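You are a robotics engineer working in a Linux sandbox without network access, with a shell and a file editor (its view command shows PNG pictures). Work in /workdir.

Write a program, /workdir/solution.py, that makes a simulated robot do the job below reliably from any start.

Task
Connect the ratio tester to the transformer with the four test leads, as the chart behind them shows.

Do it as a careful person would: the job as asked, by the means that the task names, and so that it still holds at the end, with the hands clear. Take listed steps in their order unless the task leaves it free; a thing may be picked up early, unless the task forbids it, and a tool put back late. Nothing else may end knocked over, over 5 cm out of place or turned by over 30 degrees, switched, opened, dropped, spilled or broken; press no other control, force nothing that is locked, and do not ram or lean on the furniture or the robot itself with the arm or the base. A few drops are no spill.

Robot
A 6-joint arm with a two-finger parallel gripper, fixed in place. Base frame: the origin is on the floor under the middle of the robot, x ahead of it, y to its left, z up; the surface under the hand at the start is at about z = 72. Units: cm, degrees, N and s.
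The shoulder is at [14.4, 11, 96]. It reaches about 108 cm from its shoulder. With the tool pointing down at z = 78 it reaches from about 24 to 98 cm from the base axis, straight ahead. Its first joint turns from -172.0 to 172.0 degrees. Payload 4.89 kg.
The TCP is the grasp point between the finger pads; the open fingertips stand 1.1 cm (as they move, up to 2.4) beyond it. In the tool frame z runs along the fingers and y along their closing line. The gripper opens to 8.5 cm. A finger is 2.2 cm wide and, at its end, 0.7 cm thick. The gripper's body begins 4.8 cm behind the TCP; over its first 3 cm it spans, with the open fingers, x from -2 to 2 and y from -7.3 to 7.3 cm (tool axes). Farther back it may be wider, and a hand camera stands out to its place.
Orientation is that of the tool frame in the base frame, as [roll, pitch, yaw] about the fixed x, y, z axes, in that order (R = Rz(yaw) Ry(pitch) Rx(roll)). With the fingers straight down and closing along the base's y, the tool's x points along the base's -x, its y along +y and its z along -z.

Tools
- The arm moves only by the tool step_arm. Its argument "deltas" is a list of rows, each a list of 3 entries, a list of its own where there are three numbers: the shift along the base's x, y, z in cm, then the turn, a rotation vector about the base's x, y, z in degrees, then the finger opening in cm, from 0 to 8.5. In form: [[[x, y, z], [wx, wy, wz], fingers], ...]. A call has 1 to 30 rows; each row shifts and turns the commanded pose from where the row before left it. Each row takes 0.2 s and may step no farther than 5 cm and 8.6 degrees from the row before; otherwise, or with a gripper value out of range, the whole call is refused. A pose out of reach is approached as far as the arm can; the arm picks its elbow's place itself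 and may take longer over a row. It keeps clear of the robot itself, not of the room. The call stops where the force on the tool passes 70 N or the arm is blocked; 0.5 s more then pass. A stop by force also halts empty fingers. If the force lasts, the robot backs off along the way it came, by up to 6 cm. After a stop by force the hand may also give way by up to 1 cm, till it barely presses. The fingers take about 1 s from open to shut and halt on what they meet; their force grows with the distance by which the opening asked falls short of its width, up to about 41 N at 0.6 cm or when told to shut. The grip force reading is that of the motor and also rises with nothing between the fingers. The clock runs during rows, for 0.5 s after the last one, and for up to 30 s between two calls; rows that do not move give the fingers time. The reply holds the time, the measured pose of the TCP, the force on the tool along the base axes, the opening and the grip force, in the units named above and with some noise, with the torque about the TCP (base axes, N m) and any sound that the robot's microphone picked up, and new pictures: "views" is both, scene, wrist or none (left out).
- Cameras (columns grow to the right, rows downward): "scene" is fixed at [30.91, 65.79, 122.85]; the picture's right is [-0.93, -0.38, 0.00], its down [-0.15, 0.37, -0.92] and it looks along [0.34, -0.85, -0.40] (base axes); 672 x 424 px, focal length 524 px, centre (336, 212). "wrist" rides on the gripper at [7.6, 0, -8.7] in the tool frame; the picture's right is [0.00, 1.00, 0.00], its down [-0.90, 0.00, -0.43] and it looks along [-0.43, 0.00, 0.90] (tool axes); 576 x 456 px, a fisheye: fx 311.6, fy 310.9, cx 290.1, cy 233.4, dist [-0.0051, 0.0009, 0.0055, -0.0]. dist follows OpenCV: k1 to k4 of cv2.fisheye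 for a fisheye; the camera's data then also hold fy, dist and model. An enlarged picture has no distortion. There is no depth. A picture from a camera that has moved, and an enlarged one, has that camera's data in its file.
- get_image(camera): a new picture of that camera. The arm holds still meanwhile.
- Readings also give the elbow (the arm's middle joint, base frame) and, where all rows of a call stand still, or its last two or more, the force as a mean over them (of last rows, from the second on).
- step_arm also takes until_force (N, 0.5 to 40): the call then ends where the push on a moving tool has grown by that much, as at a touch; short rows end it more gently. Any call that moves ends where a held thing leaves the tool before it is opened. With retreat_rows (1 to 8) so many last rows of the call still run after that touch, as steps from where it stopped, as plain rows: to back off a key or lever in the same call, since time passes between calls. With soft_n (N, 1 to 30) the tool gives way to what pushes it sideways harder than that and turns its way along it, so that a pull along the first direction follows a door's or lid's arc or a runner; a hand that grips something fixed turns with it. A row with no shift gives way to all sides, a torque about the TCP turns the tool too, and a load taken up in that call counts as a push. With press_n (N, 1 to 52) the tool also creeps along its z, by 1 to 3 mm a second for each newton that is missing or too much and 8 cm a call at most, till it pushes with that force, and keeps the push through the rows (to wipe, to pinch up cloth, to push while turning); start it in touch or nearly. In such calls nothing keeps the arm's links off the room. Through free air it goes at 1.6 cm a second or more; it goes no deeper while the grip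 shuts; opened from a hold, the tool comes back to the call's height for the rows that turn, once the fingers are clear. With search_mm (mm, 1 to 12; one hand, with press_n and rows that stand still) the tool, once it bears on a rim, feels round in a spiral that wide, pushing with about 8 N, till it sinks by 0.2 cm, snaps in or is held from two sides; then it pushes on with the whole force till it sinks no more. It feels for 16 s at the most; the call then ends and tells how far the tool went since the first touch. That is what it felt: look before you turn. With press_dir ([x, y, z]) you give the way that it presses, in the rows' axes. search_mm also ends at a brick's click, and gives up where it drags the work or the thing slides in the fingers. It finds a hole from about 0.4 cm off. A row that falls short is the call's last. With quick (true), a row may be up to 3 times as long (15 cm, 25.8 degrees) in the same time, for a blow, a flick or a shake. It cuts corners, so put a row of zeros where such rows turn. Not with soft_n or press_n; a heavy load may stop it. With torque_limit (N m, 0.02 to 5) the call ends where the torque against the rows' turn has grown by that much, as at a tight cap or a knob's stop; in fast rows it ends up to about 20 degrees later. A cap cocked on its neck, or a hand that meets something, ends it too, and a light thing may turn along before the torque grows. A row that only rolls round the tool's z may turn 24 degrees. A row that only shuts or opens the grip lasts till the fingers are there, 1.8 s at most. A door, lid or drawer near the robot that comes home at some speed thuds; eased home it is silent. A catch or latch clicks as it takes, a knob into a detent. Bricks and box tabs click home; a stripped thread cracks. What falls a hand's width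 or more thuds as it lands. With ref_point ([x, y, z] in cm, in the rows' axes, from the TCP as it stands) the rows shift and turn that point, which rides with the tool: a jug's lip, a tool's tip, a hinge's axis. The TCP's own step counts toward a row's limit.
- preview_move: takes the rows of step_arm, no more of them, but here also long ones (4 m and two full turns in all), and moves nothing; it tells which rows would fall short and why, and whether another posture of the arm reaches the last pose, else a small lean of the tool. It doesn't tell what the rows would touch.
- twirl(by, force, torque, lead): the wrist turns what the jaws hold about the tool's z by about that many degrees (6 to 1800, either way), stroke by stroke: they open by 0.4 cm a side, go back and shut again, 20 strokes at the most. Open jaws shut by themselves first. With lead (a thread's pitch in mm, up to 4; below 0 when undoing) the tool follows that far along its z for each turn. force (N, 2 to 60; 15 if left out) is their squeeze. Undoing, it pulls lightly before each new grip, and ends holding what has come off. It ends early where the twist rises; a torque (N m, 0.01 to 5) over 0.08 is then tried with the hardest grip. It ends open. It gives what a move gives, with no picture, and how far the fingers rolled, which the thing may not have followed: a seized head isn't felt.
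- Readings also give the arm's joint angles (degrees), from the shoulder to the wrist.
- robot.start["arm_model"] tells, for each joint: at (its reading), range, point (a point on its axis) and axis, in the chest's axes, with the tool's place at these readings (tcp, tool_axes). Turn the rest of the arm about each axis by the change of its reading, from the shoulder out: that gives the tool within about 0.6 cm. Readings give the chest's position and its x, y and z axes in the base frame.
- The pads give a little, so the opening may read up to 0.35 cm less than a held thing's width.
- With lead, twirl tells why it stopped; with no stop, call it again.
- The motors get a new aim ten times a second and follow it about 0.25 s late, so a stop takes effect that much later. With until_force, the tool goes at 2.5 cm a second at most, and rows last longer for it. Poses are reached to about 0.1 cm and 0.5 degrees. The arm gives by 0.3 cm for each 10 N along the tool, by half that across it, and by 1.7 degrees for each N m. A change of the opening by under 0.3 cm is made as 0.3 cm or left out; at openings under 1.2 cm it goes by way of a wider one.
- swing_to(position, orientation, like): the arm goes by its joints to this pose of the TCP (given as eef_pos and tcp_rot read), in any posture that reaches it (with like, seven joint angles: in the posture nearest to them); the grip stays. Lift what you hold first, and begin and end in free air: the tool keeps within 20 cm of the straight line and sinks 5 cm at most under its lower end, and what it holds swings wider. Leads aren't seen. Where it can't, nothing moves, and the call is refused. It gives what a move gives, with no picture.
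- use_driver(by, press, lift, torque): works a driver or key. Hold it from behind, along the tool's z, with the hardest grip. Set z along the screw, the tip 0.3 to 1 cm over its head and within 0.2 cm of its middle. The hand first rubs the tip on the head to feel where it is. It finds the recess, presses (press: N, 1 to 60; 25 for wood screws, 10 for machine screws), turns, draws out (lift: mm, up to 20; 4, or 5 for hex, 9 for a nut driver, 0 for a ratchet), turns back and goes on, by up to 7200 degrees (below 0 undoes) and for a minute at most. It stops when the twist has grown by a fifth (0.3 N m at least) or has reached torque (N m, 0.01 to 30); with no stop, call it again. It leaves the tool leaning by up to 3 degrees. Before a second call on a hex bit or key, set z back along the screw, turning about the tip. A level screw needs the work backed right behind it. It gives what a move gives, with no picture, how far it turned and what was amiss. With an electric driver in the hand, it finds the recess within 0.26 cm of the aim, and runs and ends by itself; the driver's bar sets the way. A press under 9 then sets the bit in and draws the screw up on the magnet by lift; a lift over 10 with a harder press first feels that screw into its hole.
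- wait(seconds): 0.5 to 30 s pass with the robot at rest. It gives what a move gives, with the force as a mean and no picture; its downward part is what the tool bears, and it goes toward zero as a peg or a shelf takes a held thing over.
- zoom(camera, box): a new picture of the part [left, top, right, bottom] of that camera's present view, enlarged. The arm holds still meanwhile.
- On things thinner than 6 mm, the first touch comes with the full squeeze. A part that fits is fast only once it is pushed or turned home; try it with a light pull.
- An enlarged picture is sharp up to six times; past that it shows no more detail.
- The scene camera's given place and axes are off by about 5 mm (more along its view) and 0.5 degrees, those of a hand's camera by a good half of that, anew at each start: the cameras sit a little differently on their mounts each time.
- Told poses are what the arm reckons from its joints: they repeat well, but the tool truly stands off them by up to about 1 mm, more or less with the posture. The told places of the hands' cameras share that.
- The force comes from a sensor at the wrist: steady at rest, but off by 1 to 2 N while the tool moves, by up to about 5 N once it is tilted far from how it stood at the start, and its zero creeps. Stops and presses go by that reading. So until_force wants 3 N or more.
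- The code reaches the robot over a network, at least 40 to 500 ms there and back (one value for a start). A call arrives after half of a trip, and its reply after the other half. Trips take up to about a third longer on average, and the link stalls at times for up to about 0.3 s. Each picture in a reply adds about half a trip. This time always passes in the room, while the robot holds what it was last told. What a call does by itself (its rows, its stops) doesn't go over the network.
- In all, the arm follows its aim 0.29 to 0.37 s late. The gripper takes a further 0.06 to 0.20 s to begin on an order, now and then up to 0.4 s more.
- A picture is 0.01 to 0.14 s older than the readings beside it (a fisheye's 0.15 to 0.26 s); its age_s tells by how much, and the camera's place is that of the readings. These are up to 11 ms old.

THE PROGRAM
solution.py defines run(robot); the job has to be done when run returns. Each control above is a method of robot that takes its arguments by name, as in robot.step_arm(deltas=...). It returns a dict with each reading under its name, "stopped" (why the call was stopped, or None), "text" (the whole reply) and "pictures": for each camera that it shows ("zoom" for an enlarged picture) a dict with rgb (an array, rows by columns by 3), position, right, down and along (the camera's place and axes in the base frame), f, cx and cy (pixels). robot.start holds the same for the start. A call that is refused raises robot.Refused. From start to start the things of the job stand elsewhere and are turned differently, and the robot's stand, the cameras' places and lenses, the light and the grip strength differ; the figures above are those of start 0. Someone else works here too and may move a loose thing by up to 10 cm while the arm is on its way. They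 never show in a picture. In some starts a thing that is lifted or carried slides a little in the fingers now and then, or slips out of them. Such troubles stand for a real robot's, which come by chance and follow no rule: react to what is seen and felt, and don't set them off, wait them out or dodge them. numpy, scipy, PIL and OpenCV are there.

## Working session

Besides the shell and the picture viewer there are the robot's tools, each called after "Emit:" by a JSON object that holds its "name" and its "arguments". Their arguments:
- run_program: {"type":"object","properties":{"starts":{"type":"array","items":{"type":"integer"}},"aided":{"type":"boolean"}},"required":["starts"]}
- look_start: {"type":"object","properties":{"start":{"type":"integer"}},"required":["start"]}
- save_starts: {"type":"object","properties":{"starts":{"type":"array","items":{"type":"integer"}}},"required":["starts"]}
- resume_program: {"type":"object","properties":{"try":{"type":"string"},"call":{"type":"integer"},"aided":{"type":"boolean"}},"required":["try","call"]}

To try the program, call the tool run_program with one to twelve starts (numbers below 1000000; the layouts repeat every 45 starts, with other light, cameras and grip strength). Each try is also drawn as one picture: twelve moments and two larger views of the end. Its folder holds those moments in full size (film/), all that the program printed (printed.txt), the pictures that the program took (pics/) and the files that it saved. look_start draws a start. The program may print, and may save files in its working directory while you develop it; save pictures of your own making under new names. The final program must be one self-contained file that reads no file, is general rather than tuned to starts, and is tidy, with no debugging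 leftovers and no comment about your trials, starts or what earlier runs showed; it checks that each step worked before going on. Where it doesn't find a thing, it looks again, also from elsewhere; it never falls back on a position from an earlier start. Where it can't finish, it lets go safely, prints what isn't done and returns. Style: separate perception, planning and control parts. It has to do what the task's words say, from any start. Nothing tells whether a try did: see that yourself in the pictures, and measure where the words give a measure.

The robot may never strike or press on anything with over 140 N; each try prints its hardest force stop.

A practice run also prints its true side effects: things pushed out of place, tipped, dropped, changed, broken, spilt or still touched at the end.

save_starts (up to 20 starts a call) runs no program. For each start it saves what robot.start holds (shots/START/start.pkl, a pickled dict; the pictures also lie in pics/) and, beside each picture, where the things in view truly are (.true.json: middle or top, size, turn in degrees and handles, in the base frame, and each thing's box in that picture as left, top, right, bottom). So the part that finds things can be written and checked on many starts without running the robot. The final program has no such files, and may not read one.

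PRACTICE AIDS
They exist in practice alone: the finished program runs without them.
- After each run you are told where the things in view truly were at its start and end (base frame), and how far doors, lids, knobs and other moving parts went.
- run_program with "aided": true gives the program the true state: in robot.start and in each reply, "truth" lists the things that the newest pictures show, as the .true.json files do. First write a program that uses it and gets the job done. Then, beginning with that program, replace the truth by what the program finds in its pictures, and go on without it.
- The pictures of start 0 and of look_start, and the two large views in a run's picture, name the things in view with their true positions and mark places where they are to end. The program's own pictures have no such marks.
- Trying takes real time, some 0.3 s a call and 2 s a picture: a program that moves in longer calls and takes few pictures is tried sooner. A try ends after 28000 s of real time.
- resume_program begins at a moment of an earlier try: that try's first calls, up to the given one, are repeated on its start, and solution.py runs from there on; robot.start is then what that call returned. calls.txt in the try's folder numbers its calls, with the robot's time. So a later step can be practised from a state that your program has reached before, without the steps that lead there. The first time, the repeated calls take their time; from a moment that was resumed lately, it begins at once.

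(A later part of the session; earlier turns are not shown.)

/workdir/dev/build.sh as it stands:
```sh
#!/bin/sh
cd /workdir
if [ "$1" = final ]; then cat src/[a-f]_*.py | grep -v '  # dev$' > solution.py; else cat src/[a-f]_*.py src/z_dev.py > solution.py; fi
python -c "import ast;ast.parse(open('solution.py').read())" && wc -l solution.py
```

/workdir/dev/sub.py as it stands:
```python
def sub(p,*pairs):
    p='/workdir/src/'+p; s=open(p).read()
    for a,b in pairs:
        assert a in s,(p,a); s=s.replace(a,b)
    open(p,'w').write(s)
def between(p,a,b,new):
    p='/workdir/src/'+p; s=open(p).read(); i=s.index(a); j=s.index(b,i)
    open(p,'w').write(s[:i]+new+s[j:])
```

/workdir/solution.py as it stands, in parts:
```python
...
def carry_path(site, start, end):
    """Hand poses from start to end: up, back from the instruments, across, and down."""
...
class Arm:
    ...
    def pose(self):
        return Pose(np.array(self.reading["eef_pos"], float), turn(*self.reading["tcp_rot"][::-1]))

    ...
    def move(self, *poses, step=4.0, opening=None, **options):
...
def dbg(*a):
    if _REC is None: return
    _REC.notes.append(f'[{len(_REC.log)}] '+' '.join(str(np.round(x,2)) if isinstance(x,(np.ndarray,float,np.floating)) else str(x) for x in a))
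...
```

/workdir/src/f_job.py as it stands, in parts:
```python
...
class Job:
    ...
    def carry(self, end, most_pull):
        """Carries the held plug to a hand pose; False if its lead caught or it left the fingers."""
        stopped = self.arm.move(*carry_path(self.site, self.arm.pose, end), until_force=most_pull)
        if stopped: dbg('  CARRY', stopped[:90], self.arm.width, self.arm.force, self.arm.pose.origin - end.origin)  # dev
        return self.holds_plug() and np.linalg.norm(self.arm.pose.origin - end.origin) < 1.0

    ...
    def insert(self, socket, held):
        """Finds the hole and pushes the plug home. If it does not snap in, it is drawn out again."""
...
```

Emit:
{"name": "run_program", "arguments": {"starts": [37,110003,110017,110029,110044,110058,110066,110075,110081,110099,110112,110130]}}

```text
start 37: the program ran to its end; ended at 635 s after 337 calls; force stops 0; side effects: none; picture: runs/026_start37/film.png
truly, at the start (base frame, cm): red test lead middle [48.9, 12.4, 72.2]; red plug middle [60.9, 9.9, 72.6], turned -129.0 degrees; red plug middle [53.9, 1.2, 72.6], turned -129.0 degrees; black test lead middle [47.7, -12.8, 72.2]; black plug middle [58.8, -7.8, 72.6], turned -93.0 degrees; black plug middle [58.2, -19.0, 72.6], turned -93.0 degrees; yellow test lead middle [39.7, -25.1, 72.3]; yellow plug middle [51.6, -25.3, 72.6], turned -116.0 degrees; yellow plug middle [46.8, -35.2, 72.6], turned -119.0 degrees; blue test lead middle [43.8, -55.7, 72.2]; blue plug middle [53.6, -48.3, 72.6], turned -80.0 degrees; blue plug middle [55.5, -59.3, 72.6], turned -80.0 degrees
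truly, at the end (base frame, cm): red test lead middle [53.0, -19.3, 75.7]; red plug middle [62.2, -35.6, 77.5], turned -90.0 degrees; red plug middle [62.2, 1.0, 77.5], turned -90.0 degrees; black test lead middle [53.3, -14.1, 73.7]; black plug middle [62.2, -4.0, 77.5], turned -90.0 degrees; black plug middle [62.2, -27.0, 77.5], turned -90.0 degrees; yellow test lead middle [53.2, -28.9, 74.2]; yellow plug middle [62.2, -9.0, 77.5], turned -89.0 degrees; yellow plug middle [62.2, -45.7, 77.5], turned -91.0 degrees; blue test lead middle [51.9, -25.3, 74.7]; blue plug middle [62.2, -41.4, 77.5], turned -90.0 degrees; blue plug middle [62.2, -14.0, 77.5], turned -90.0 degrees
All four leads are connected.
events: STEP 8, SEARCH 1

start 110003: the program ran to its end; ended at 730 s after 379 calls; force stops 0; side effects: none; picture: runs/026_start110003/film.png
truly, at the start (base frame, cm): red test lead middle [60.4, 11.7, 72.2]; red plug middle [67.4, 21.8, 72.6], turned -62.0 degrees; red plug middle [72.7, 11.9, 72.6], turned -62.0 degrees; black test lead middle [49.5, -13.4, 72.2]; black plug middle [61.6, -11.4, 72.6], turned -108.0 degrees; black plug middle [58.2, -22.1, 72.6], turned -108.0 degrees; yellow test lead middle [50.0, -37.4, 72.2]; yellow plug middle [59.5, -30.0, 72.6], turned -80.0 degrees; yellow plug middle [61.5, -40.9, 72.6], turned -80.0 degrees; blue test lead middle [46.7, -53.2, 72.2]; blue plug middle [56.5, -47.9, 72.6], turned -83.0 degrees; blue plug middle [58.2, -57.3, 72.6], turned -88.0 degrees
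truly, at the end (base frame, cm): red test lead middle [57.3, -19.3, 75.0]; red plug middle [67.2, -35.6, 77.5], turned -90.0 degrees; red plug middle [67.2, 1.0, 77.5], turned -90.0 degrees; black test lead middle [57.0, -15.6, 73.7]; black plug middle [67.2, -4.0, 77.5], turned -90.0 degrees; black plug middle [67.2, -27.0, 77.5], turned -90.0 degrees; yellow test lead middle [58.3, -27.8, 74.8]; yellow plug middle [67.2, -9.0, 77.5], turned -89.0 degrees; yellow plug middle [67.2, -45.7, 77.5], turned -90.0 degrees; blue test lead middle [56.7, -23.7, 74.4]; blue plug middle [67.2, -41.4, 77.5], turned -90.0 degrees; blue plug middle [67.2, -14.0, 77.5], turned -90.0 degrees
All four leads are connected.
events: STEP 10, -> park 1,   PULL 1, SEARCH 1

start 110017: the program ran to its end; ended at 550 s after 328 calls; force stops 0; side effects: none; picture: runs/026_start110017/film.png
truly, at the start (base frame, cm): red test lead middle [48.9, 12.4, 72.2]; red plug middle [60.9, 9.9, 72.6], turned -129.0 degrees; red plug middle [53.9, 1.2, 72.6], turned -129.0 degrees; black test lead middle [47.7, -12.8, 72.2]; black plug middle [58.8, -7.8, 72.6], turned -93.0 degrees; black plug middle [58.2, -19.0, 72.6], turned -93.0 degrees; yellow test lead middle [39.7, -25.1, 72.3]; yellow plug middle [51.7, -25.2, 72.6], turned -116.0 degrees; yellow plug middle [46.8, -35.2, 72.6], turned -119.0 degrees; blue test lead middle [43.8, -55.7, 72.2]; blue plug middle [53.6, -48.3, 72.6], turned -80.0 degrees; blue plug middle [55.5, -59.3, 72.6], turned -80.0 degrees
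truly, at the end (base frame, cm): red test lead middle [53.0, -19.2, 75.7]; red plug middle [62.2, -35.6, 77.5], turned -90.0 degrees; red plug middle [62.2, 1.0, 77.5], turned -90.0 degrees; black test lead middle [53.3, -14.1, 73.7]; black plug middle [62.2, -4.0, 77.5], turned -90.0 degrees; black plug middle [62.2, -27.0, 77.5], turned -90.0 degrees; yellow test lead middle [53.2, -28.8, 74.2]; yellow plug middle [62.2, -9.0, 77.5], turned -90.0 degrees; yellow plug middle [62.2, -45.7, 77.5], turned -90.0 degrees; blue test lead middle [52.0, -25.3, 74.7]; blue plug middle [62.2, -41.4, 77.5], turned -90.0 degrees; blue plug middle [62.2, -14.0, 77.5], turned -90.0 degrees
All four leads are connected.
events: STEP 8

start 110029: the program ran to its end; ended at 483 s after 332 calls; force stops 0; side effects: none; picture: runs/026_start110029/film.png
truly, at the start (base frame, cm): red test lead middle [44.6, 8.3, 72.3]; red plug middle [52.9, 17.3, 72.6], turned -69.0 degrees; red plug middle [56.9, 6.8, 72.6], turned -66.0 degrees; black test lead middle [43.2, 0.7, 72.3]; black plug middle [55.6, 1.7, 72.7], turned -116.0 degrees; black plug middle [51.0, -8.6, 72.6], turned -111.0 degrees; yellow test lead middle [40.4, -17.3, 72.2]; yellow plug middle [52.4, -14.9, 72.6], turned -106.0 degrees; yellow plug middle [49.2, -25.7, 72.6], turned -106.0 degrees; blue test lead middle [43.7, -37.4, 72.3]; blue plug middle [55.5, -30.5, 72.6], turned -119.0 degrees; blue plug middle [50.4, -39.8, 72.7], turned -114.0 degrees
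truly, at the end (base frame, cm): red test lead middle [52.5, -9.6, 75.3]; red plug middle [62.2, -25.6, 77.5], turned -90.0 degrees; red plug middle [62.2, 11.0, 77.5], turned -90.0 degrees; black test lead middle [52.1, -5.6, 73.8]; black plug middle [62.2, 6.0, 77.5], turned -90.0 degrees; black plug middle [62.2, -17.0, 77.5], turned -90.0 degrees; yellow test lead middle [53.5, -18.2, 74.1]; yellow plug middle [62.2, 1.0, 77.5], turned -90.0 degrees; yellow plug middle [62.2, -35.7, 77.5], turned -90.0 degrees; blue test lead middle [49.6, -15.6, 74.7]; blue plug middle [62.2, -31.4, 77.5], turned -90.0 degrees; blue plug middle [62.2, -4.0, 77.5], turned -90.0 degrees
All four leads are connected.
events: STEP 9, -> park 1

start 110044: the program ran to its end; ended at 518 s after 347 calls; force stops 0; side effects: none; picture: runs/026_start110044/film.png
truly, at the start (base frame, cm): red test lead middle [48.7, -7.3, 72.2]; red plug middle [60.5, -4.0, 72.6], turned -102.0 degrees; red plug middle [58.2, -15.0, 72.6], turned -102.0 degrees; black test lead middle [48.5, -24.2, 72.2]; black plug middle [60.5, -21.4, 72.6], turned -104.0 degrees; black plug middle [57.7, -32.3, 72.6], turned -104.0 degrees; yellow test lead middle [51.3, -43.3, 72.2]; yellow plug middle [61.9, -37.3, 72.6], turned -88.0 degrees; yellow plug middle [62.3, -48.5, 72.6], turned -88.0 degrees; blue test lead middle [46.1, -60.2, 72.2]; blue plug middle [55.2, -52.0, 72.6], turned -75.0 degrees; blue plug middle [58.1, -62.8, 72.6], turned -75.0 degrees
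truly, at the end (base frame, cm): red test lead middle [57.3, -29.1, 74.8]; red plug middle [67.2, -45.6, 77.5], turned -90.0 degrees; red plug middle [67.2, -9.0, 77.5], turned -90.0 degrees; black test lead middle [56.9, -25.8, 73.7]; black plug middle [67.2, -14.0, 77.5], turned -90.0 degrees; black plug middle [67.2, -37.0, 77.5], turned -90.0 degrees; yellow test lead middle [58.6, -37.5, 74.0]; yellow plug middle [67.2, -19.0, 77.5], turned -89.0 degrees; yellow plug middle [67.2, -55.7, 77.5], turned -90.0 degrees; blue test lead middle [56.6, -35.5, 76.9]; blue plug middle [67.2, -51.4, 77.5], turned -90.0 degrees; blue plug middle [67.2, -24.0, 77.5], turned -90.0 degrees
All four leads are connected.
events: STEP 10, -> park 2

start 110058: the program ran to its end; ended at 642 s after 393 calls; force stops 0; side effects: none; picture: runs/026_start110058/film.png
truly, at the start (base frame, cm): red test lead middle [67.0, 10.2, 72.2]; red plug middle [77.6, 16.3, 72.6], turned -87.0 degrees; red plug middle [78.2, 5.2, 72.6], turned -87.0 degrees; black test lead middle [56.3, -15.1, 72.2]; black plug middle [68.6, -15.8, 72.6], turned -120.0 degrees; black plug middle [62.9, -25.5, 72.6], turned -120.0 degrees; yellow test lead middle [53.5, -38.5, 72.3]; yellow plug middle [61.2, -33.3, 72.7], turned -65.0 degrees; yellow plug middle [64.8, -44.1, 72.6], turned -67.0 degrees; blue test lead middle [43.1, -44.0, 71.3]; blue plug middle [55.0, -41.3, 72.7], turned -106.0 degrees; blue plug middle [52.1, -52.2, 72.7], turned -105.0 degrees
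truly, at the end (base frame, cm): red test lead middle [62.3, -24.3, 74.6]; red plug middle [72.2, -40.6, 77.5], turned -90.0 degrees; red plug middle [72.2, -4.0, 77.5], turned -90.0 degrees; black test lead middle [62.2, -20.5, 73.7]; black plug middle [72.2, -9.0, 77.5], turned -90.0 degrees; black plug middle [72.2, -32.0, 77.5], turned -90.0 degrees; yellow test lead middle [64.2, -31.9, 75.0]; yellow plug middle [72.2, -14.0, 77.5], turned -90.0 degrees; yellow plug middle [72.2, -50.7, 77.5], turned -90.0 degrees; blue test lead middle [61.9, -28.6, 74.3]; blue plug middle [72.2, -46.4, 77.5], turned -90.0 degrees; blue plug middle [72.2, -19.0, 77.5], turned -90.0 degrees
All four leads are connected.
events: STEP 11, -> park 2,   PULL 1

start 110066: the program ran to its end; ended at 494 s after 330 calls; force stops 0; side effects: none; picture: runs/026_start110066/film.png
truly, at the start (base frame, cm): red test lead middle [40.8, 9.5, 72.2]; red plug middle [54.0, 10.6, 72.6], turned -109.0 degrees; red plug middle [48.2, 2.9, 72.6], turned -100.0 degrees; black test lead middle [42.0, -7.3, 72.2]; black plug middle [54.3, -5.7, 72.6], turned -103.0 degrees; black plug middle [49.5, -15.6, 72.6], turned -114.0 degrees; yellow test lead middle [45.4, -30.8, 72.2]; yellow plug middle [55.5, -23.9, 72.6], turned -83.0 degrees; yellow plug middle [56.9, -35.0, 72.6], turned -83.0 degrees; blue test lead middle [40.9, -48.6, 72.2]; blue plug middle [50.4, -40.9, 72.6], turned -78.0 degrees; blue plug middle [52.7, -51.9, 72.6], turned -78.0 degrees
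truly, at the end (base frame, cm): red test lead middle [52.2, -19.2, 75.0]; red plug middle [62.2, -35.6, 77.5], turned -90.0 degrees; red plug middle [62.2, 1.0, 77.5], turned -90.0 degrees; black test lead middle [52.1, -15.6, 73.7]; black plug middle [62.2, -4.0, 77.5], turned -90.0 degrees; black plug middle [62.2, -27.0, 77.5], turned -90.0 degrees; yellow test lead middle [53.5, -27.8, 74.1]; yellow plug middle [62.2, -9.0, 77.5], turned -90.0 degrees; yellow plug middle [62.2, -45.7, 77.5], turned -90.0 degrees; blue test lead middle [51.5, -26.0, 74.8]; blue plug middle [62.2, -41.4, 77.5], turned -90.0 degrees; blue plug middle [62.2, -14.0, 77.5], turned -90.0 degrees
All four leads are connected.
events: STEP 9, -> park 1

start 110075: the program ran to its end; ended at 561 s after 337 calls; force stops 0; side effects: none; picture: runs/026_start110075/film.png
truly, at the start (base frame, cm): red test lead middle [57.8, 15.0, 72.2]; red plug middle [69.3, 19.4, 72.6], turned -96.0 degrees; red plug middle [68.1, 8.2, 72.6], turned -96.0 degrees; black test lead middle [57.8, -8.4, 72.2]; black plug middle [68.4, -2.2, 72.6], turned -87.0 degrees; black plug middle [69.0, -13.4, 72.6], turned -87.0 degrees; yellow test lead middle [52.0, -23.8, 72.2]; yellow plug middle [62.7, -17.9, 72.6], turned -89.0 degrees; yellow plug middle [63.0, -29.1, 72.6], turned -89.0 degrees; blue test lead middle [48.6, -41.8, 72.2]; blue plug middle [59.7, -36.6, 72.6], turned -92.0 degrees; blue plug middle [59.3, -47.8, 72.6], turned -92.0 degrees
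truly, at the end (base frame, cm): red test lead middle [62.9, -14.2, 75.6]; red plug middle [72.2, -30.6, 77.5], turned -90.0 degrees; red plug middle [72.2, 6.0, 77.5], turned -90.0 degrees; black test lead middle [63.3, -9.0, 73.8]; black plug middle [72.2, 1.0, 77.5], turned -90.0 degrees; black plug middle [72.2, -22.0, 77.5], turned -90.0 degrees; yellow test lead middle [63.2, -23.8, 74.3]; yellow plug middle [72.2, -4.0, 77.5], turned -90.0 degrees; yellow plug middle [72.2, -40.7, 77.5], turned -90.0 degrees; blue test lead middle [61.5, -20.3, 74.7]; blue plug middle [72.2, -36.4, 77.5], turned -90.0 degrees; blue plug middle [72.2, -9.0, 77.5], turned -90.0 degrees
All four leads are connected.
events: STEP 8

start 110081: the program ran to its end; ended at 606 s after 348 calls; force stops 0; side effects: none; picture: runs/026_start110081/film.png
truly, at the start (base frame, cm): red test lead middle [55.2, -3.4, 72.2]; red plug middle [66.7, 1.0, 72.6], turned -96.0 degrees; red plug middle [65.5, -10.2, 72.6], turned -99.0 degrees; black test lead middle [53.3, -19.0, 72.2]; black plug middle [65.3, -16.5, 72.6], turned -107.0 degrees; black plug middle [62.2, -27.2, 72.6], turned -106.0 degrees; yellow test lead middle [51.6, -36.5, 72.2]; yellow plug middle [63.7, -34.7, 72.6], turned -109.0 degrees; yellow plug middle [60.0, -45.3, 72.6], turned -109.0 degrees; blue test lead middle [52.7, -60.8, 72.2]; blue plug middle [64.3, -56.8, 72.6], turned -99.0 degrees; blue plug middle [62.6, -67.9, 72.6], turned -99.0 degrees
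truly, at the end (base frame, cm): red test lead middle [62.4, -29.1, 74.9]; red plug middle [72.2, -45.6, 77.5], turned -90.0 degrees; red plug middle [72.2, -9.0, 77.5], turned -90.0 degrees; black test lead middle [62.2, -25.5, 73.7]; black plug middle [72.2, -14.0, 77.5], turned -90.0 degrees; black plug middle [72.2, -37.0, 77.5], turned -90.0 degrees; yellow test lead middle [63.5, -37.8, 74.0]; yellow plug middle [72.2, -19.0, 77.5], turned -89.0 degrees; yellow plug middle [72.2, -55.7, 77.5], turned -90.0 degrees; blue test lead middle [61.5, -36.0, 74.8]; blue plug middle [72.2, -51.4, 77.5], turned -90.0 degrees; blue plug middle [72.2, -24.0, 77.5], turned -90.0 degrees
All four leads are connected.
events: STEP 9, -> park 1

start 110099: the program ran to its end; ended at 712 s after 371 calls; force stops 0; side effects: none; picture: runs/026_start110099/film.png
truly, at the start (base frame, cm): red test lead middle [69.6, 27.1, 72.2]; red plug middle [81.8, 27.0, 72.6], turned -118.0 degrees; red plug middle [76.7, 17.1, 72.6], turned -118.0 degrees; black test lead middle [55.8, 0.4, 72.2]; black plug middle [64.8, 8.6, 72.6], turned -75.0 degrees; black plug middle [67.8, -2.2, 72.6], turned -75.0 degrees; yellow test lead middle [51.6, -30.6, 72.2]; yellow plug middle [61.4, -23.3, 72.6], turned -81.0 degrees; yellow plug middle [63.3, -34.3, 72.6], turned -81.0 degrees; blue test lead middle [47.5, -42.0, 72.3]; blue plug middle [58.8, -37.7, 72.7], turned -98.0 degrees; blue plug middle [57.8, -49.1, 72.6], turned -96.0 degrees
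truly, at the end (base frame, cm): red test lead middle [62.5, -14.1, 74.9]; red plug middle [72.2, -30.6, 77.5], turned -90.0 degrees; red plug middle [72.2, 6.0, 77.5], turned -90.0 degrees; black test lead middle [62.9, -14.6, 73.8]; black plug middle [72.2, -22.0, 77.5], turned -90.0 degrees; black plug middle [72.2, 1.0, 77.5], turned -90.0 degrees; yellow test lead middle [63.3, -23.0, 73.9]; yellow plug middle [72.2, -4.0, 77.5], turned -90.0 degrees; yellow plug middle [72.2, -40.7, 77.5], turned -90.0 degrees; blue test lead middle [61.7, -20.8, 74.8]; blue plug middle [72.2, -36.4, 77.5], turned -90.0 degrees; blue plug middle [72.2, -9.0, 77.5], turned -90.0 degrees
All four leads are connected.
events: STEP 10, -> park 1,   PULL 1

start 110112: the program ran to its end; ended at 552 s after 355 calls; force stops 0; side effects: none; picture: runs/026_start110112/film.png
truly, at the start (base frame, cm): red test lead middle [53.3, 0.2, 72.3]; red plug middle [62.5, 8.4, 72.6], turned -75.0 degrees; red plug middle [65.4, -2.6, 72.7], turned -73.0 degrees; black test lead middle [57.3, -4.2, 72.4]; black plug middle [68.0, 1.4, 72.6], turned -93.0 degrees; black plug middle [68.2, -9.7, 72.6], turned -91.0 degrees; yellow test lead middle [55.6, -20.3, 72.2]; yellow plug middle [67.7, -20.2, 72.6], turned -119.0 degrees; yellow plug middle [62.6, -30.2, 72.6], turned -117.0 degrees; blue test lead middle [57.7, -33.3, 72.3]; blue plug middle [68.5, -26.0, 72.6], turned -89.0 degrees; blue plug middle [68.6, -37.2, 72.6], turned -89.0 degrees
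truly, at the end (base frame, cm): red test lead middle [62.4, -7.0, 74.0]; red plug middle [72.2, 11.0, 77.5], turned -90.0 degrees; red plug middle [72.2, -25.6, 77.5], turned -90.0 degrees; black test lead middle [61.6, -5.8, 73.7]; black plug middle [72.2, 6.0, 77.5], turned -90.0 degrees; black plug middle [72.2, -17.0, 77.5], turned -90.0 degrees; yellow test lead middle [62.6, -16.9, 74.6]; yellow plug middle [72.2, 1.0, 77.5], turned -90.0 degrees; yellow plug middle [72.2, -35.7, 77.5], turned -90.0 degrees; blue test lead middle [62.1, -16.3, 76.0]; blue plug middle [72.2, -31.4, 77.5], turned -90.0 degrees; blue plug middle [72.2, -4.0, 77.5], turned -90.0 degrees
All four leads are connected.
events: STEP 11, -> park 2,   PULL 1

start 110130: the program ran to its end; ended at 606 s after 379 calls; force stops 0; side effects: none; picture: runs/026_start110130/film.png
truly, at the start (base frame, cm): red test lead middle [57.1, 12.3, 72.2]; red plug middle [66.3, 20.5, 72.6], turned -75.0 degrees; red plug middle [69.1, 9.6, 72.6], turned -75.0 degrees; black test lead middle [44.4, -15.6, 72.3]; black plug middle [55.1, -9.8, 72.6], turned -89.0 degrees; black plug middle [55.4, -21.0, 72.6], turned -89.0 degrees; yellow test lead middle [34.7, -20.5, 72.1]; yellow plug middle [45.3, -14.3, 72.6], turned -87.0 degrees; yellow plug middle [45.9, -25.5, 72.6], turned -87.0 degrees; blue test lead middle [45.5, -47.3, 72.2]; blue plug middle [57.6, -49.2, 72.6], turned -126.0 degrees; blue plug middle [51.0, -58.2, 72.6], turned -126.0 degrees
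truly, at the end (base frame, cm): red test lead middle [52.2, -19.3, 74.8]; red plug middle [62.2, -35.6, 77.5], turned -90.0 degrees; red plug middle [62.2, 1.0, 77.5], turned -90.0 degrees; black test lead middle [51.9, -15.8, 73.7]; black plug middle [62.2, -4.0, 77.5], turned -90.0 degrees; black plug middle [62.2, -27.0, 77.5], turned -90.0 degrees; yellow test lead middle [53.4, -27.6, 73.8]; yellow plug middle [62.2, -9.0, 77.5], turned -90.0 degrees; yellow plug middle [62.2, -45.7, 77.5], turned -90.0 degrees; blue test lead middle [51.4, -26.2, 74.6]; blue plug middle [62.2, -41.4, 77.5], turned -90.0 degrees; blue plug middle [62.2, -14.0, 77.5], turned -90.0 degrees
All four leads are connected.
events: STEP 10,   PULL 2
```

```bash
cd /workdir && python - <<'E'
import sys; sys.path.insert(0,'dev')
from sub import *
sub('f_job.py',
("""        stopped = self.arm.move(*carry_path(self.site, self.arm.pose, end), until_force=most_pull)
        if stopped: dbg('  CARRY', stopped[:90], self.arm.width, self.arm.force, self.arm.pose.origin - end.origin)  # dev
""","""        self.arm.move(*carry_path(self.site, self.arm.pose, end), until_force=most_pull)
        if np.linalg.norm(self.arm.pose.origin - end.origin) >= 1.0: dbg('  CARRY', self.arm.reading['stopped'], self.arm.width, self.arm.force, self.arm.pose.origin - end.origin)  # dev
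"""))
E
dev/build.sh final; python -m pyflakes solution.py 2>&1 | head; awk 'length>120{print FILENAME": "FNR": "length}' solution.py; grep -n -i -E "dbg|terr\(|truth|open\(|pickle|start [0-9]|trial|debug" solution.py
python - <<'E'
import ast,re,collections
s=open('/workdir/solution.py').read(); t=ast.parse(s)
names=[n.name for n in ast.walk(t) if isinstance(n,(ast.FunctionDef,ast.ClassDef))]+[x.id for n in t.body if isinstance(n,ast.Assign) for x in n.targets if isinstance(x,ast.Name)]
print('unused',[n for n in names if len(re.findall(r'\b'+n+r'\b',s))<2 and not n.startswith('__')])
for f in ast.walk(t):
    if isinstance(f,ast.FunctionDef):
        st={n.id for n in ast.walk(f) if isinstance(n,ast.Name) and isinstance(n.ctx,ast.Store)}|{a.arg for a in f.args.args}
        ld={n.id for n in ast.walk(f) if isinstance(n,ast.Name) and isinstance(n.ctx,ast.Load)}
        if st-ld-{'_','self'}: print(f.name,st-ld-{'_'})
import builtins
defined={n.id for n in ast.walk(t) if isinstance(n,ast.Name) and isinstance(n.ctx,ast.Store)}|{a.arg for n in ast.walk(t) if isinstance(n,ast.arguments) for a in n.args+[x for x in (n.vararg,n.kwarg) if x]}|set(names)|set(dir(builtins))|{'np','cv2','functools','itertools','dataclass','least_squares','Rotation'}
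print('undefined',{n.id for n in ast.walk(t) if isinstance(n,ast.Name)}-defined)
E
grep -n "#" solution.py | grep -v "=====" | cut -c1-150; sed -n '/^def run/,$p' solution.py
```

```text
1431 solution.py
python3.13: No module named pyflakes
unused ['run']
undefined {'refusal'}
19:# The terminals of each instrument, from left to right as one faces it.
26:# Depth, width and height of each instrument.
30:SOCKET_HEIGHT = 5.5          # over the bench; a first guess, triangulated afterwards
31:DISC_RADIUS = 0.83           # the brass-coloured disc round a socket
33:# A plug's frame: origin in the middle of its body, x toward the pin, z up.
41:FINGER_REACH = 2.35          # fingertips beyond the TCP when nearly shut
44:CAMERA_LEAN = 25.4           # between the camera's axis and the fingers
50:# Geometry
188:# Perception: camera and instruments
371:# Perception: the chart
445:# Perception: plugs and cables
459:# The convex parts of a plug, as points in its frame.
619:        # A black cable differs from a shadow in being both very dark and narrow.
719:# Planning
722:GRASP_TILT = 20.0            # leans the hand's body away from the panel that the plug goes into
724:DEEPEST_PULL = 21.0          # a cable pulled farther from the panels could slide over the bench's edge
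725:SHELTER = 5.5                # this near a panel, a loose plug is clear of the cables that leave it
739:# The nearly shut hand in the tool frame: fingers with their links, palm, connector and camera.
946:# Control: the arm and its hand camera
1036:# Control: the job
1040:WIDE_OPENING = 3.0           # for a second try at a plug
1041:ARM_STIFFNESS = 33.0         # N for each cm that the arm gives
1042:STAND_OFF = 1.6              # between pin and panel while both are measured
1043:IN_THE_HOLE = 0.35           # a pin that gets this far past the panel has not met the socket's rim
1044:MOST_GAP = 0.25              # between a seated plug and its seat
1045:SEAT_TOLERANCE = 0.45        # how far a seat that is felt may lie from where it was seen
1101:        self.setbacks = []       # plugs that could not be picked up where they lay
1102:        self.parkings = []       # colours of the plugs that were moved out of a cable's way
1103:        self.snags = []          # colours of the leads that caught on something when carried
1155:    # ---- looking
1208:    # ---- handling
def run(robot):
    arm = Arm(robot)
    site = survey(arm)
    if site is None:
        print("Not done: the sockets of the tester and the transformer were not found.")
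        return
    site.chart = consult_chart(arm, site)
    if site.chart is None:
        print("Not done: the chart could not be read.")
        return
    job = Job(arm, site)
    try:
        missing = job.work()
    except robot.Refused as refusal:
        print("The robot refused a call:", refusal)
        missing = [label for colour in COLOURS for label in site.open_sockets(colour)]
    job.withdraw()
    print("Not done: no seated plug in " + ", ".join(missing) if missing else "All four leads are connected.")
```

View /workdir/runs/026_start110058/film.png

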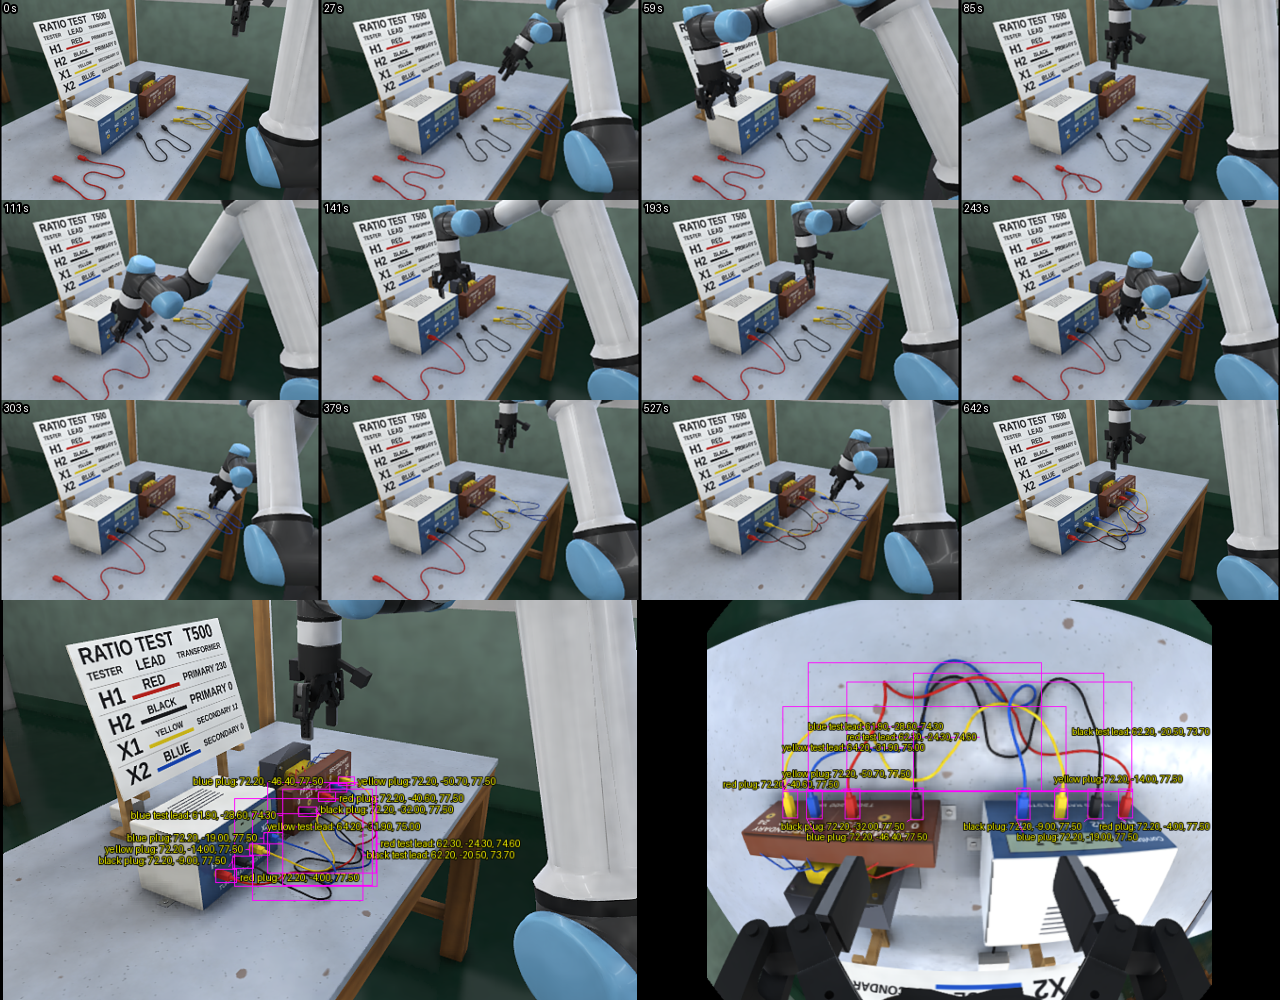

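Emit:
{"name": "run_program", "arguments": {"starts": [500040,501706,503372,505038,506704,508370,510036,511702,513368,515034,516700,518366]}}

```text
start 500040: the program ran to its end; ended at 552 s after 355 calls; force stops 0; side effects: none; picture: runs/027_start500040/film.png
truly, at the start (base frame, cm): red test lead middle [58.7, 15.7, 72.2]; red plug middle [70.6, 18.3, 72.6], turned -105.0 degrees; red plug middle [67.8, 7.5, 72.6], turned -105.0 degrees; black test lead middle [51.5, -7.0, 72.2]; black plug middle [62.8, -2.4, 72.6], turned -94.0 degrees; black plug middle [61.9, -13.6, 72.6], turned -94.0 degrees; yellow test lead middle [51.0, -22.5, 72.2]; yellow plug middle [62.3, -17.6, 72.6], turned -94.0 degrees; yellow plug middle [61.4, -28.8, 72.6], turned -94.0 degrees; blue test lead middle [47.4, -42.5, 72.2]; blue plug middle [58.9, -38.4, 72.6], turned -98.0 degrees; blue plug middle [57.4, -49.5, 72.6], turned -98.0 degrees
truly, at the end (base frame, cm): red test lead middle [62.3, -14.5, 74.9]; red plug middle [72.2, -30.6, 77.5], turned -90.0 degrees; red plug middle [72.2, 6.0, 77.5], turned -90.0 degrees; black test lead middle [62.1, -10.7, 73.7]; black plug middle [72.2, 1.0, 77.5], turned -90.0 degrees; black plug middle [72.2, -22.0, 77.5], turned -90.0 degrees; yellow test lead middle [63.7, -22.8, 74.2]; yellow plug middle [72.2, -4.0, 77.5], turned -89.0 degrees; yellow plug middle [72.2, -40.7, 77.5], turned -90.0 degrees; blue test lead middle [61.1, -21.5, 74.8]; blue plug middle [72.2, -36.4, 77.5], turned -90.0 degrees; blue plug middle [72.2, -9.0, 77.5], turned -90.0 degrees
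All four leads are connected.

start 501706: the program ran to its end; ended at 547 s after 348 calls; force stops 0; side effects: none; picture: runs/027_start501706/film.png
truly, at the start (base frame, cm): red test lead middle [57.3, -15.2, 72.3]; red plug middle [69.0, -11.5, 72.6], turned -100.0 degrees; red plug middle [67.0, -22.7, 72.7], turned -99.0 degrees; black test lead middle [54.6, -23.3, 72.3]; black plug middle [65.6, -17.9, 72.7], turned -91.0 degrees; black plug middle [65.4, -29.1, 72.6], turned -91.0 degrees; yellow test lead middle [56.8, -45.0, 72.2]; yellow plug middle [66.2, -37.2, 72.6], turned -78.0 degrees; yellow plug middle [68.6, -48.1, 72.6], turned -78.0 degrees; blue test lead middle [52.9, -65.6, 72.2]; blue plug middle [62.3, -57.8, 72.6], turned -78.0 degrees; blue plug middle [64.7, -68.8, 72.6], turned -78.0 degrees
truly, at the end (base frame, cm): red test lead middle [62.3, -26.0, 73.9]; red plug middle [72.2, -9.0, 77.5], turned -90.0 degrees; red plug middle [72.2, -45.6, 77.5], turned -90.0 degrees; black test lead middle [62.0, -25.7, 73.7]; black plug middle [72.2, -14.0, 77.5], turned -90.0 degrees; black plug middle [72.2, -37.0, 77.5], turned -90.0 degrees; yellow test lead middle [62.9, -36.8, 74.7]; yellow plug middle [72.2, -19.0, 77.5], turned -90.0 degrees; yellow plug middle [72.2, -55.7, 77.5], turned -90.0 degrees; blue test lead middle [62.0, -37.5, 75.8]; blue plug middle [72.2, -51.4, 77.5], turned -90.0 degrees; blue plug middle [72.2, -24.0, 77.5], turned -90.0 degrees
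All four leads are connected.

start 503372: the program ran to its end; ended at 532 s after 314 calls; force stops 0; side effects: none; picture: runs/027_start503372/film.png
truly, at the start (base frame, cm): red test lead middle [54.6, 7.4, 72.2]; red plug middle [63.3, 16.0, 72.6], turned -72.0 degrees; red plug middle [66.7, 5.3, 72.6], turned -72.0 degrees; black test lead middle [54.8, -10.4, 72.2]; black plug middle [63.9, -4.0, 72.6], turned -72.0 degrees; black plug middle [67.3, -14.7, 72.6], turned -72.0 degrees; yellow test lead middle [49.4, -30.1, 72.3]; yellow plug middle [56.8, -20.0, 72.6], turned -61.0 degrees; yellow plug middle [61.3, -30.8, 72.6], turned -64.0 degrees; blue test lead middle [49.9, -38.7, 72.3]; blue plug middle [61.8, -35.8, 72.7], turned -107.0 degrees; blue plug middle [59.1, -46.9, 72.6], turned -104.0 degrees
truly, at the end (base frame, cm): red test lead middle [62.4, -14.9, 75.4]; red plug middle [72.2, -30.6, 77.5], turned -90.0 degrees; red plug middle [72.2, 6.0, 77.5], turned -90.0 degrees; black test lead middle [62.8, -8.7, 73.8]; black plug middle [72.2, 1.0, 77.5], turned -90.0 degrees; black plug middle [72.2, -22.0, 77.5], turned -90.0 degrees; yellow test lead middle [63.0, -23.6, 74.7]; yellow plug middle [72.2, -4.0, 77.5], turned -90.0 degrees; yellow plug middle [72.2, -40.7, 77.5], turned -91.0 degrees; blue test lead middle [60.8, -22.6, 74.9]; blue plug middle [72.2, -36.4, 77.5], turned -90.0 degrees; blue plug middle [72.2, -9.0, 77.5], turned -90.0 degrees
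All four leads are connected.

start 505038: the program ran to its end; ended at 521 s after 344 calls; force stops 0; side effects: none; picture: runs/027_start505038/film.png
truly, at the start (base frame, cm): red test lead middle [45.5, -0.4, 72.2]; red plug middle [53.5, 8.9, 72.6], turned -68.0 degrees; red plug middle [57.7, -1.5, 72.6], turned -68.0 degrees; black test lead middle [45.1, -17.5, 72.2]; black plug middle [55.4, -10.9, 72.6], turned -85.0 degrees; black plug middle [56.4, -22.1, 72.6], turned -85.0 degrees; yellow test lead middle [43.8, -34.7, 72.2]; yellow plug middle [55.5, -31.4, 72.6], turned -102.0 degrees; yellow plug middle [53.2, -42.4, 72.6], turned -102.0 degrees; blue test lead middle [46.0, -64.1, 72.2]; blue plug middle [53.8, -54.7, 72.6], turned -67.0 degrees; blue plug middle [58.1, -65.1, 72.6], turned -67.0 degrees
truly, at the end (base frame, cm): red test lead middle [52.1, -24.3, 75.0]; red plug middle [62.2, -40.6, 77.5], turned -90.0 degrees; red plug middle [62.2, -4.0, 77.5], turned -90.0 degrees; black test lead middle [52.1, -20.5, 73.7]; black plug middle [62.2, -9.0, 77.5], turned -90.0 degrees; black plug middle [62.2, -32.0, 77.5], turned -90.0 degrees; yellow test lead middle [53.4, -32.9, 73.8]; yellow plug middle [62.2, -14.0, 77.5], turned -90.0 degrees; yellow plug middle [62.2, -50.7, 77.5], turned -90.0 degrees; blue test lead middle [51.9, -31.0, 74.8]; blue plug middle [62.2, -46.4, 77.5], turned -90.0 degrees; blue plug middle [62.2, -19.0, 77.5], turned -90.0 degrees
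All four leads are connected.

start 506704: the program ran to its end; ended at 516 s after 331 calls; force stops 0; side effects: none; picture: runs/027_start506704/film.png
truly, at the start (base frame, cm): red test lead middle [44.6, 8.3, 72.3]; red plug middle [52.9, 17.3, 72.6], turned -69.0 degrees; red plug middle [56.9, 6.8, 72.6], turned -66.0 degrees; black test lead middle [43.2, 0.7, 72.3]; black plug middle [55.6, 1.7, 72.7], turned -116.0 degrees; black plug middle [51.0, -8.6, 72.6], turned -111.0 degrees; yellow test lead middle [40.4, -17.3, 72.2]; yellow plug middle [52.4, -14.9, 72.6], turned -106.0 degrees; yellow plug middle [49.2, -25.7, 72.6], turned -106.0 degrees; blue test lead middle [43.7, -37.4, 72.3]; blue plug middle [55.5, -30.5, 72.6], turned -119.0 degrees; blue plug middle [50.4, -39.8, 72.7], turned -114.0 degrees
truly, at the end (base frame, cm): red test lead middle [52.4, -9.6, 75.2]; red plug middle [62.2, -25.6, 77.5], turned -90.0 degrees; red plug middle [62.2, 11.0, 77.5], turned -90.0 degrees; black test lead middle [52.1, -5.6, 73.8]; black plug middle [62.2, 6.0, 77.5], turned -90.0 degrees; black plug middle [62.2, -17.0, 77.5], turned -90.0 degrees; yellow test lead middle [53.4, -18.2, 74.2]; yellow plug middle [62.2, 1.0, 77.5], turned -90.0 degrees; yellow plug middle [62.2, -35.7, 77.5], turned -90.0 degrees; blue test lead middle [49.6, -15.6, 74.6]; blue plug middle [62.2, -31.4, 77.5], turned -90.0 degrees; blue plug middle [62.2, -4.0, 77.5], turned -90.0 degrees
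All four leads are connected.

start 508370: the program ran to its end; ended at 484 s after 312 calls; force stops 0; side effects: none; picture: runs/027_start508370/film.png
truly, at the start (base frame, cm): red test lead middle [57.8, 15.0, 72.2]; red plug middle [69.3, 19.4, 72.6], turned -96.0 degrees; red plug middle [68.1, 8.2, 72.6], turned -96.0 degrees; black test lead middle [57.8, -8.4, 72.2]; black plug middle [68.4, -2.2, 72.6], turned -87.0 degrees; black plug middle [69.0, -13.4, 72.6], turned -87.0 degrees; yellow test lead middle [52.0, -23.8, 72.2]; yellow plug middle [62.7, -17.9, 72.6], turned -89.0 degrees; yellow plug middle [63.0, -29.1, 72.6], turned -89.0 degrees; blue test lead middle [48.6, -41.8, 72.2]; blue plug middle [59.7, -36.6, 72.6], turned -92.0 degrees; blue plug middle [59.3, -47.8, 72.6], turned -92.0 degrees
truly, at the end (base frame, cm): red test lead middle [62.7, -14.3, 75.5]; red plug middle [72.2, -30.6, 77.5], turned -90.0 degrees; red plug middle [72.2, 6.0, 77.5], turned -90.0 degrees; black test lead middle [63.4, -9.1, 73.8]; black plug middle [72.2, 1.0, 77.5], turned -90.0 degrees; black plug middle [72.2, -22.0, 77.5], turned -90.0 degrees; yellow test lead middle [63.2, -23.7, 74.3]; yellow plug middle [72.2, -4.0, 77.5], turned -90.0 degrees; yellow plug middle [72.2, -40.7, 77.5], turned -90.0 degrees; blue test lead middle [61.6, -20.5, 74.8]; blue plug middle [72.2, -36.4, 77.5], turned -90.0 degrees; blue plug middle [72.2, -9.0, 77.5], turned -90.0 degrees
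All four leads are connected.

start 510036: the program ran to its end; ended at 582 s after 345 calls; force stops 0; side effects: none; picture: runs/027_start510036/film.png
truly, at the start (base frame, cm): red test lead middle [56.1, 9.3, 72.2]; red plug middle [63.9, 18.7, 72.6], turned -67.0 degrees; red plug middle [68.4, 8.4, 72.6], turned -67.0 degrees; black test lead middle [51.5, -10.7, 72.2]; black plug middle [59.2, -1.2, 72.6], turned -66.0 degrees; black plug middle [63.7, -11.4, 72.6], turned -66.0 degrees; yellow test lead middle [55.1, -33.1, 72.3]; yellow plug middle [63.3, -23.5, 72.6], turned -69.0 degrees; yellow plug middle [67.0, -34.2, 72.6], turned -64.0 degrees; blue test lead middle [53.4, -41.7, 72.3]; blue plug middle [65.6, -40.5, 72.7], turned -112.0 degrees; blue plug middle [61.4, -51.0, 72.6], turned -113.0 degrees
truly, at the end (base frame, cm): red test lead middle [62.2, -14.0, 75.0]; red plug middle [72.2, -30.6, 77.5], turned -90.0 degrees; red plug middle [72.2, 6.0, 77.5], turned -90.0 degrees; black test lead middle [62.0, -10.6, 73.7]; black plug middle [72.2, 1.0, 77.5], turned -90.0 degrees; black plug middle [72.2, -22.0, 77.5], turned -90.0 degrees; yellow test lead middle [63.0, -23.0, 74.7]; yellow plug middle [72.2, -4.0, 77.5], turned -90.0 degrees; yellow plug middle [72.2, -40.7, 77.5], turned -91.0 degrees; blue test lead middle [60.8, -20.5, 74.9]; blue plug middle [72.2, -36.4, 77.5], turned -90.0 degrees; blue plug middle [72.2, -9.0, 77.5], turned -90.0 degrees
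All four leads are connected.

start 511702: the program ran to its end; ended at 583 s after 356 calls; force stops 0; side effects: none; picture: runs/027_start511702/film.png
truly, at the start (base frame, cm): red test lead middle [52.8, 11.5, 72.2]; red plug middle [64.8, 13.6, 72.6], turned -107.0 degrees; red plug middle [61.5, 2.9, 72.6], turned -107.0 degrees; black test lead middle [47.3, -10.7, 72.2]; black plug middle [59.5, -10.0, 72.6], turned -114.0 degrees; black plug middle [55.0, -20.2, 72.6], turned -114.0 degrees; yellow test lead middle [49.6, -33.2, 72.3]; yellow plug middle [60.2, -26.9, 72.6], turned -86.0 degrees; yellow plug middle [61.0, -38.2, 72.7], turned -86.0 degrees; blue test lead middle [50.8, -43.7, 72.3]; blue plug middle [63.1, -44.5, 72.6], turned -121.0 degrees; blue plug middle [57.1, -53.9, 72.6], turned -122.0 degrees
truly, at the end (base frame, cm): red test lead middle [57.3, -19.3, 74.9]; red plug middle [67.2, -35.6, 77.5], turned -90.0 degrees; red plug middle [67.2, 1.0, 77.5], turned -90.0 degrees; black test lead middle [57.0, -15.8, 73.7]; black plug middle [67.2, -4.0, 77.5], turned -90.0 degrees; black plug middle [67.2, -27.0, 77.5], turned -90.0 degrees; yellow test lead middle [57.9, -28.1, 74.8]; yellow plug middle [67.2, -9.0, 77.5], turned -90.0 degrees; yellow plug middle [67.2, -45.7, 77.5], turned -90.0 degrees; blue test lead middle [57.6, -24.0, 73.8]; blue plug middle [67.2, -41.4, 77.5], turned -90.0 degrees; blue plug middle [67.2, -14.0, 77.5], turned -90.0 degrees
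All four leads are connected.

start 513368: the program ran to its end; ended at 495 s after 313 calls; force stops 0; side effects: none; picture: runs/027_start513368/film.png
truly, at the start (base frame, cm): red test lead middle [48.9, 5.4, 72.2]; red plug middle [60.5, 9.5, 72.6], turned -98.0 degrees; red plug middle [59.0, -1.6, 72.6], turned -98.0 degrees; black test lead middle [50.5, -15.1, 72.2]; black plug middle [59.8, -7.2, 72.6], turned -77.0 degrees; black plug middle [62.3, -18.1, 72.6], turned -77.0 degrees; yellow test lead middle [51.5, -31.8, 72.2]; yellow plug middle [61.4, -24.6, 72.6], turned -81.0 degrees; yellow plug middle [63.1, -35.7, 72.6], turned -81.0 degrees; blue test lead middle [49.4, -51.7, 72.2]; blue plug middle [58.2, -43.3, 72.6], turned -74.0 degrees; blue plug middle [61.4, -54.1, 72.6], turned -74.0 degrees
truly, at the end (base frame, cm): red test lead middle [58.0, -14.8, 75.6]; red plug middle [67.2, -35.6, 77.5], turned -90.0 degrees; red plug middle [67.2, 1.0, 77.5], turned -90.0 degrees; black test lead middle [58.2, -14.3, 73.6]; black plug middle [67.2, -4.0, 77.5], turned -90.0 degrees; black plug middle [67.2, -27.0, 77.5], turned -91.0 degrees; yellow test lead middle [58.1, -28.9, 74.3]; yellow plug middle [67.2, -9.0, 77.5], turned -89.0 degrees; yellow plug middle [67.2, -45.7, 77.5], turned -90.0 degrees; blue test lead middle [58.0, -23.5, 73.9]; blue plug middle [67.2, -41.4, 77.5], turned -90.0 degrees; blue plug middle [67.2, -14.0, 77.5], turned -90.0 degrees
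All four leads are connected.

start 515034: the program ran to its end; ended at 597 s after 361 calls; force stops 0; side effects: none; picture: runs/027_start515034/film.png
truly, at the start (base frame, cm): red test lead middle [53.0, 3.6, 72.2]; red plug middle [64.9, 6.3, 72.6], turned -104.0 degrees; red plug middle [62.2, -4.5, 72.6], turned -104.0 degrees; black test lead middle [55.5, -23.8, 72.5]; black plug middle [62.6, -14.2, 72.7], turned -65.0 degrees; black plug middle [68.0, -24.3, 72.6], turned -66.0 degrees; yellow test lead middle [55.6, -24.8, 72.3]; yellow plug middle [66.2, -18.8, 72.6], turned -87.0 degrees; yellow plug middle [66.6, -30.1, 72.6], turned -86.0 degrees; blue test lead middle [57.8, -65.2, 72.2]; blue plug middle [65.3, -55.6, 72.6], turned -65.0 degrees; blue plug middle [70.0, -65.7, 72.6], turned -65.0 degrees
truly, at the end (base frame, cm): red test lead middle [62.9, -24.3, 74.4]; red plug middle [72.2, -40.6, 77.5], turned -91.0 degrees; red plug middle [72.2, -4.0, 77.5], turned -89.0 degrees; black test lead middle [61.6, -20.4, 74.1]; black plug middle [72.2, -9.0, 77.5], turned -90.0 degrees; black plug middle [72.2, -32.0, 77.5], turned -90.0 degrees; yellow test lead middle [63.2, -31.5, 73.7]; yellow plug middle [72.2, -14.0, 77.5], turned -90.0 degrees; yellow plug middle [72.2, -50.7, 77.5], turned -91.0 degrees; blue test lead middle [62.6, -30.9, 74.2]; blue plug middle [72.2, -46.4, 77.5], turned -90.0 degrees; blue plug middle [72.2, -19.0, 77.5], turned -90.0 degrees
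All four leads are connected.

start 516700: the program ran to its end; ended at 515 s after 348 calls; force stops 0; side effects: none; picture: runs/027_start516700/film.png
truly, at the start (base frame, cm): red test lead middle [56.4, -1.5, 72.2]; red plug middle [67.2, 4.3, 72.6], turned -89.0 degrees; red plug middle [67.5, -6.9, 72.6], turned -89.0 degrees; black test lead middle [55.9, -19.8, 72.2]; black plug middle [67.4, -15.4, 72.6], turned -96.0 degrees; black plug middle [66.2, -26.5, 72.6], turned -96.0 degrees; yellow test lead middle [53.9, -46.2, 72.2]; yellow plug middle [62.1, -37.2, 72.6], turned -70.0 degrees; yellow plug middle [66.0, -47.7, 72.6], turned -70.0 degrees; blue test lead middle [53.2, -46.0, 72.2]; blue plug middle [65.0, -42.8, 72.6], turned -102.0 degrees; blue plug middle [62.7, -53.8, 72.6], turned -102.0 degrees
truly, at the end (base frame, cm): red test lead middle [61.2, -28.9, 75.6]; red plug middle [72.2, -45.6, 77.5], turned -90.0 degrees; red plug middle [72.2, -9.0, 77.5], turned -90.0 degrees; black test lead middle [63.0, -22.5, 74.0]; black plug middle [72.2, -14.0, 77.5], turned -90.0 degrees; black plug middle [72.2, -37.0, 77.5], turned -91.0 degrees; yellow test lead middle [63.9, -34.7, 75.5]; yellow plug middle [72.2, -19.0, 77.5], turned -90.0 degrees; yellow plug middle [72.2, -55.7, 77.5], turned -91.0 degrees; blue test lead middle [62.2, -40.8, 74.3]; blue plug middle [72.2, -24.0, 77.5], turned -90.0 degrees; blue plug middle [72.2, -51.4, 77.5], turned -90.0 degrees
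All four leads are connected.

start 518366: the program ran to its end; ended at 547 s after 351 calls; force stops 0; side effects: none; picture: runs/027_start518366/film.png
truly, at the start (base frame, cm): red test lead middle [55.2, -3.4, 72.2]; red plug middle [66.7, 1.0, 72.6], turned -96.0 degrees; red plug middle [65.5, -10.2, 72.6], turned -99.0 degrees; black test lead middle [53.3, -19.0, 72.2]; black plug middle [65.3, -16.5, 72.6], turned -107.0 degrees; black plug middle [62.2, -27.2, 72.6], turned -106.0 degrees; yellow test lead middle [51.6, -36.5, 72.2]; yellow plug middle [63.7, -34.7, 72.6], turned -109.0 degrees; yellow plug middle [60.0, -45.3, 72.6], turned -109.0 degrees; blue test lead middle [52.7, -60.8, 72.2]; blue plug middle [64.3, -56.8, 72.6], turned -99.0 degrees; blue plug middle [62.6, -67.9, 72.6], turned -99.0 degrees
truly, at the end (base frame, cm): red test lead middle [62.4, -29.2, 74.9]; red plug middle [72.2, -45.6, 77.5], turned -90.0 degrees; red plug middle [72.2, -9.0, 77.5], turned -90.0 degrees; black test lead middle [62.2, -25.5, 73.7]; black plug middle [72.2, -14.0, 77.5], turned -90.0 degrees; black plug middle [72.2, -37.0, 77.5], turned -90.0 degrees; yellow test lead middle [63.6, -37.8, 74.1]; yellow plug middle [72.2, -19.0, 77.5], turned -90.0 degrees; yellow plug middle [72.2, -55.7, 77.5], turned -90.0 degrees; blue test lead middle [61.5, -36.0, 74.7]; blue plug middle [72.2, -51.4, 77.5], turned -90.0 degrees; blue plug middle [72.2, -24.0, 77.5], turned -90.0 degrees
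All four leads are connected.
```

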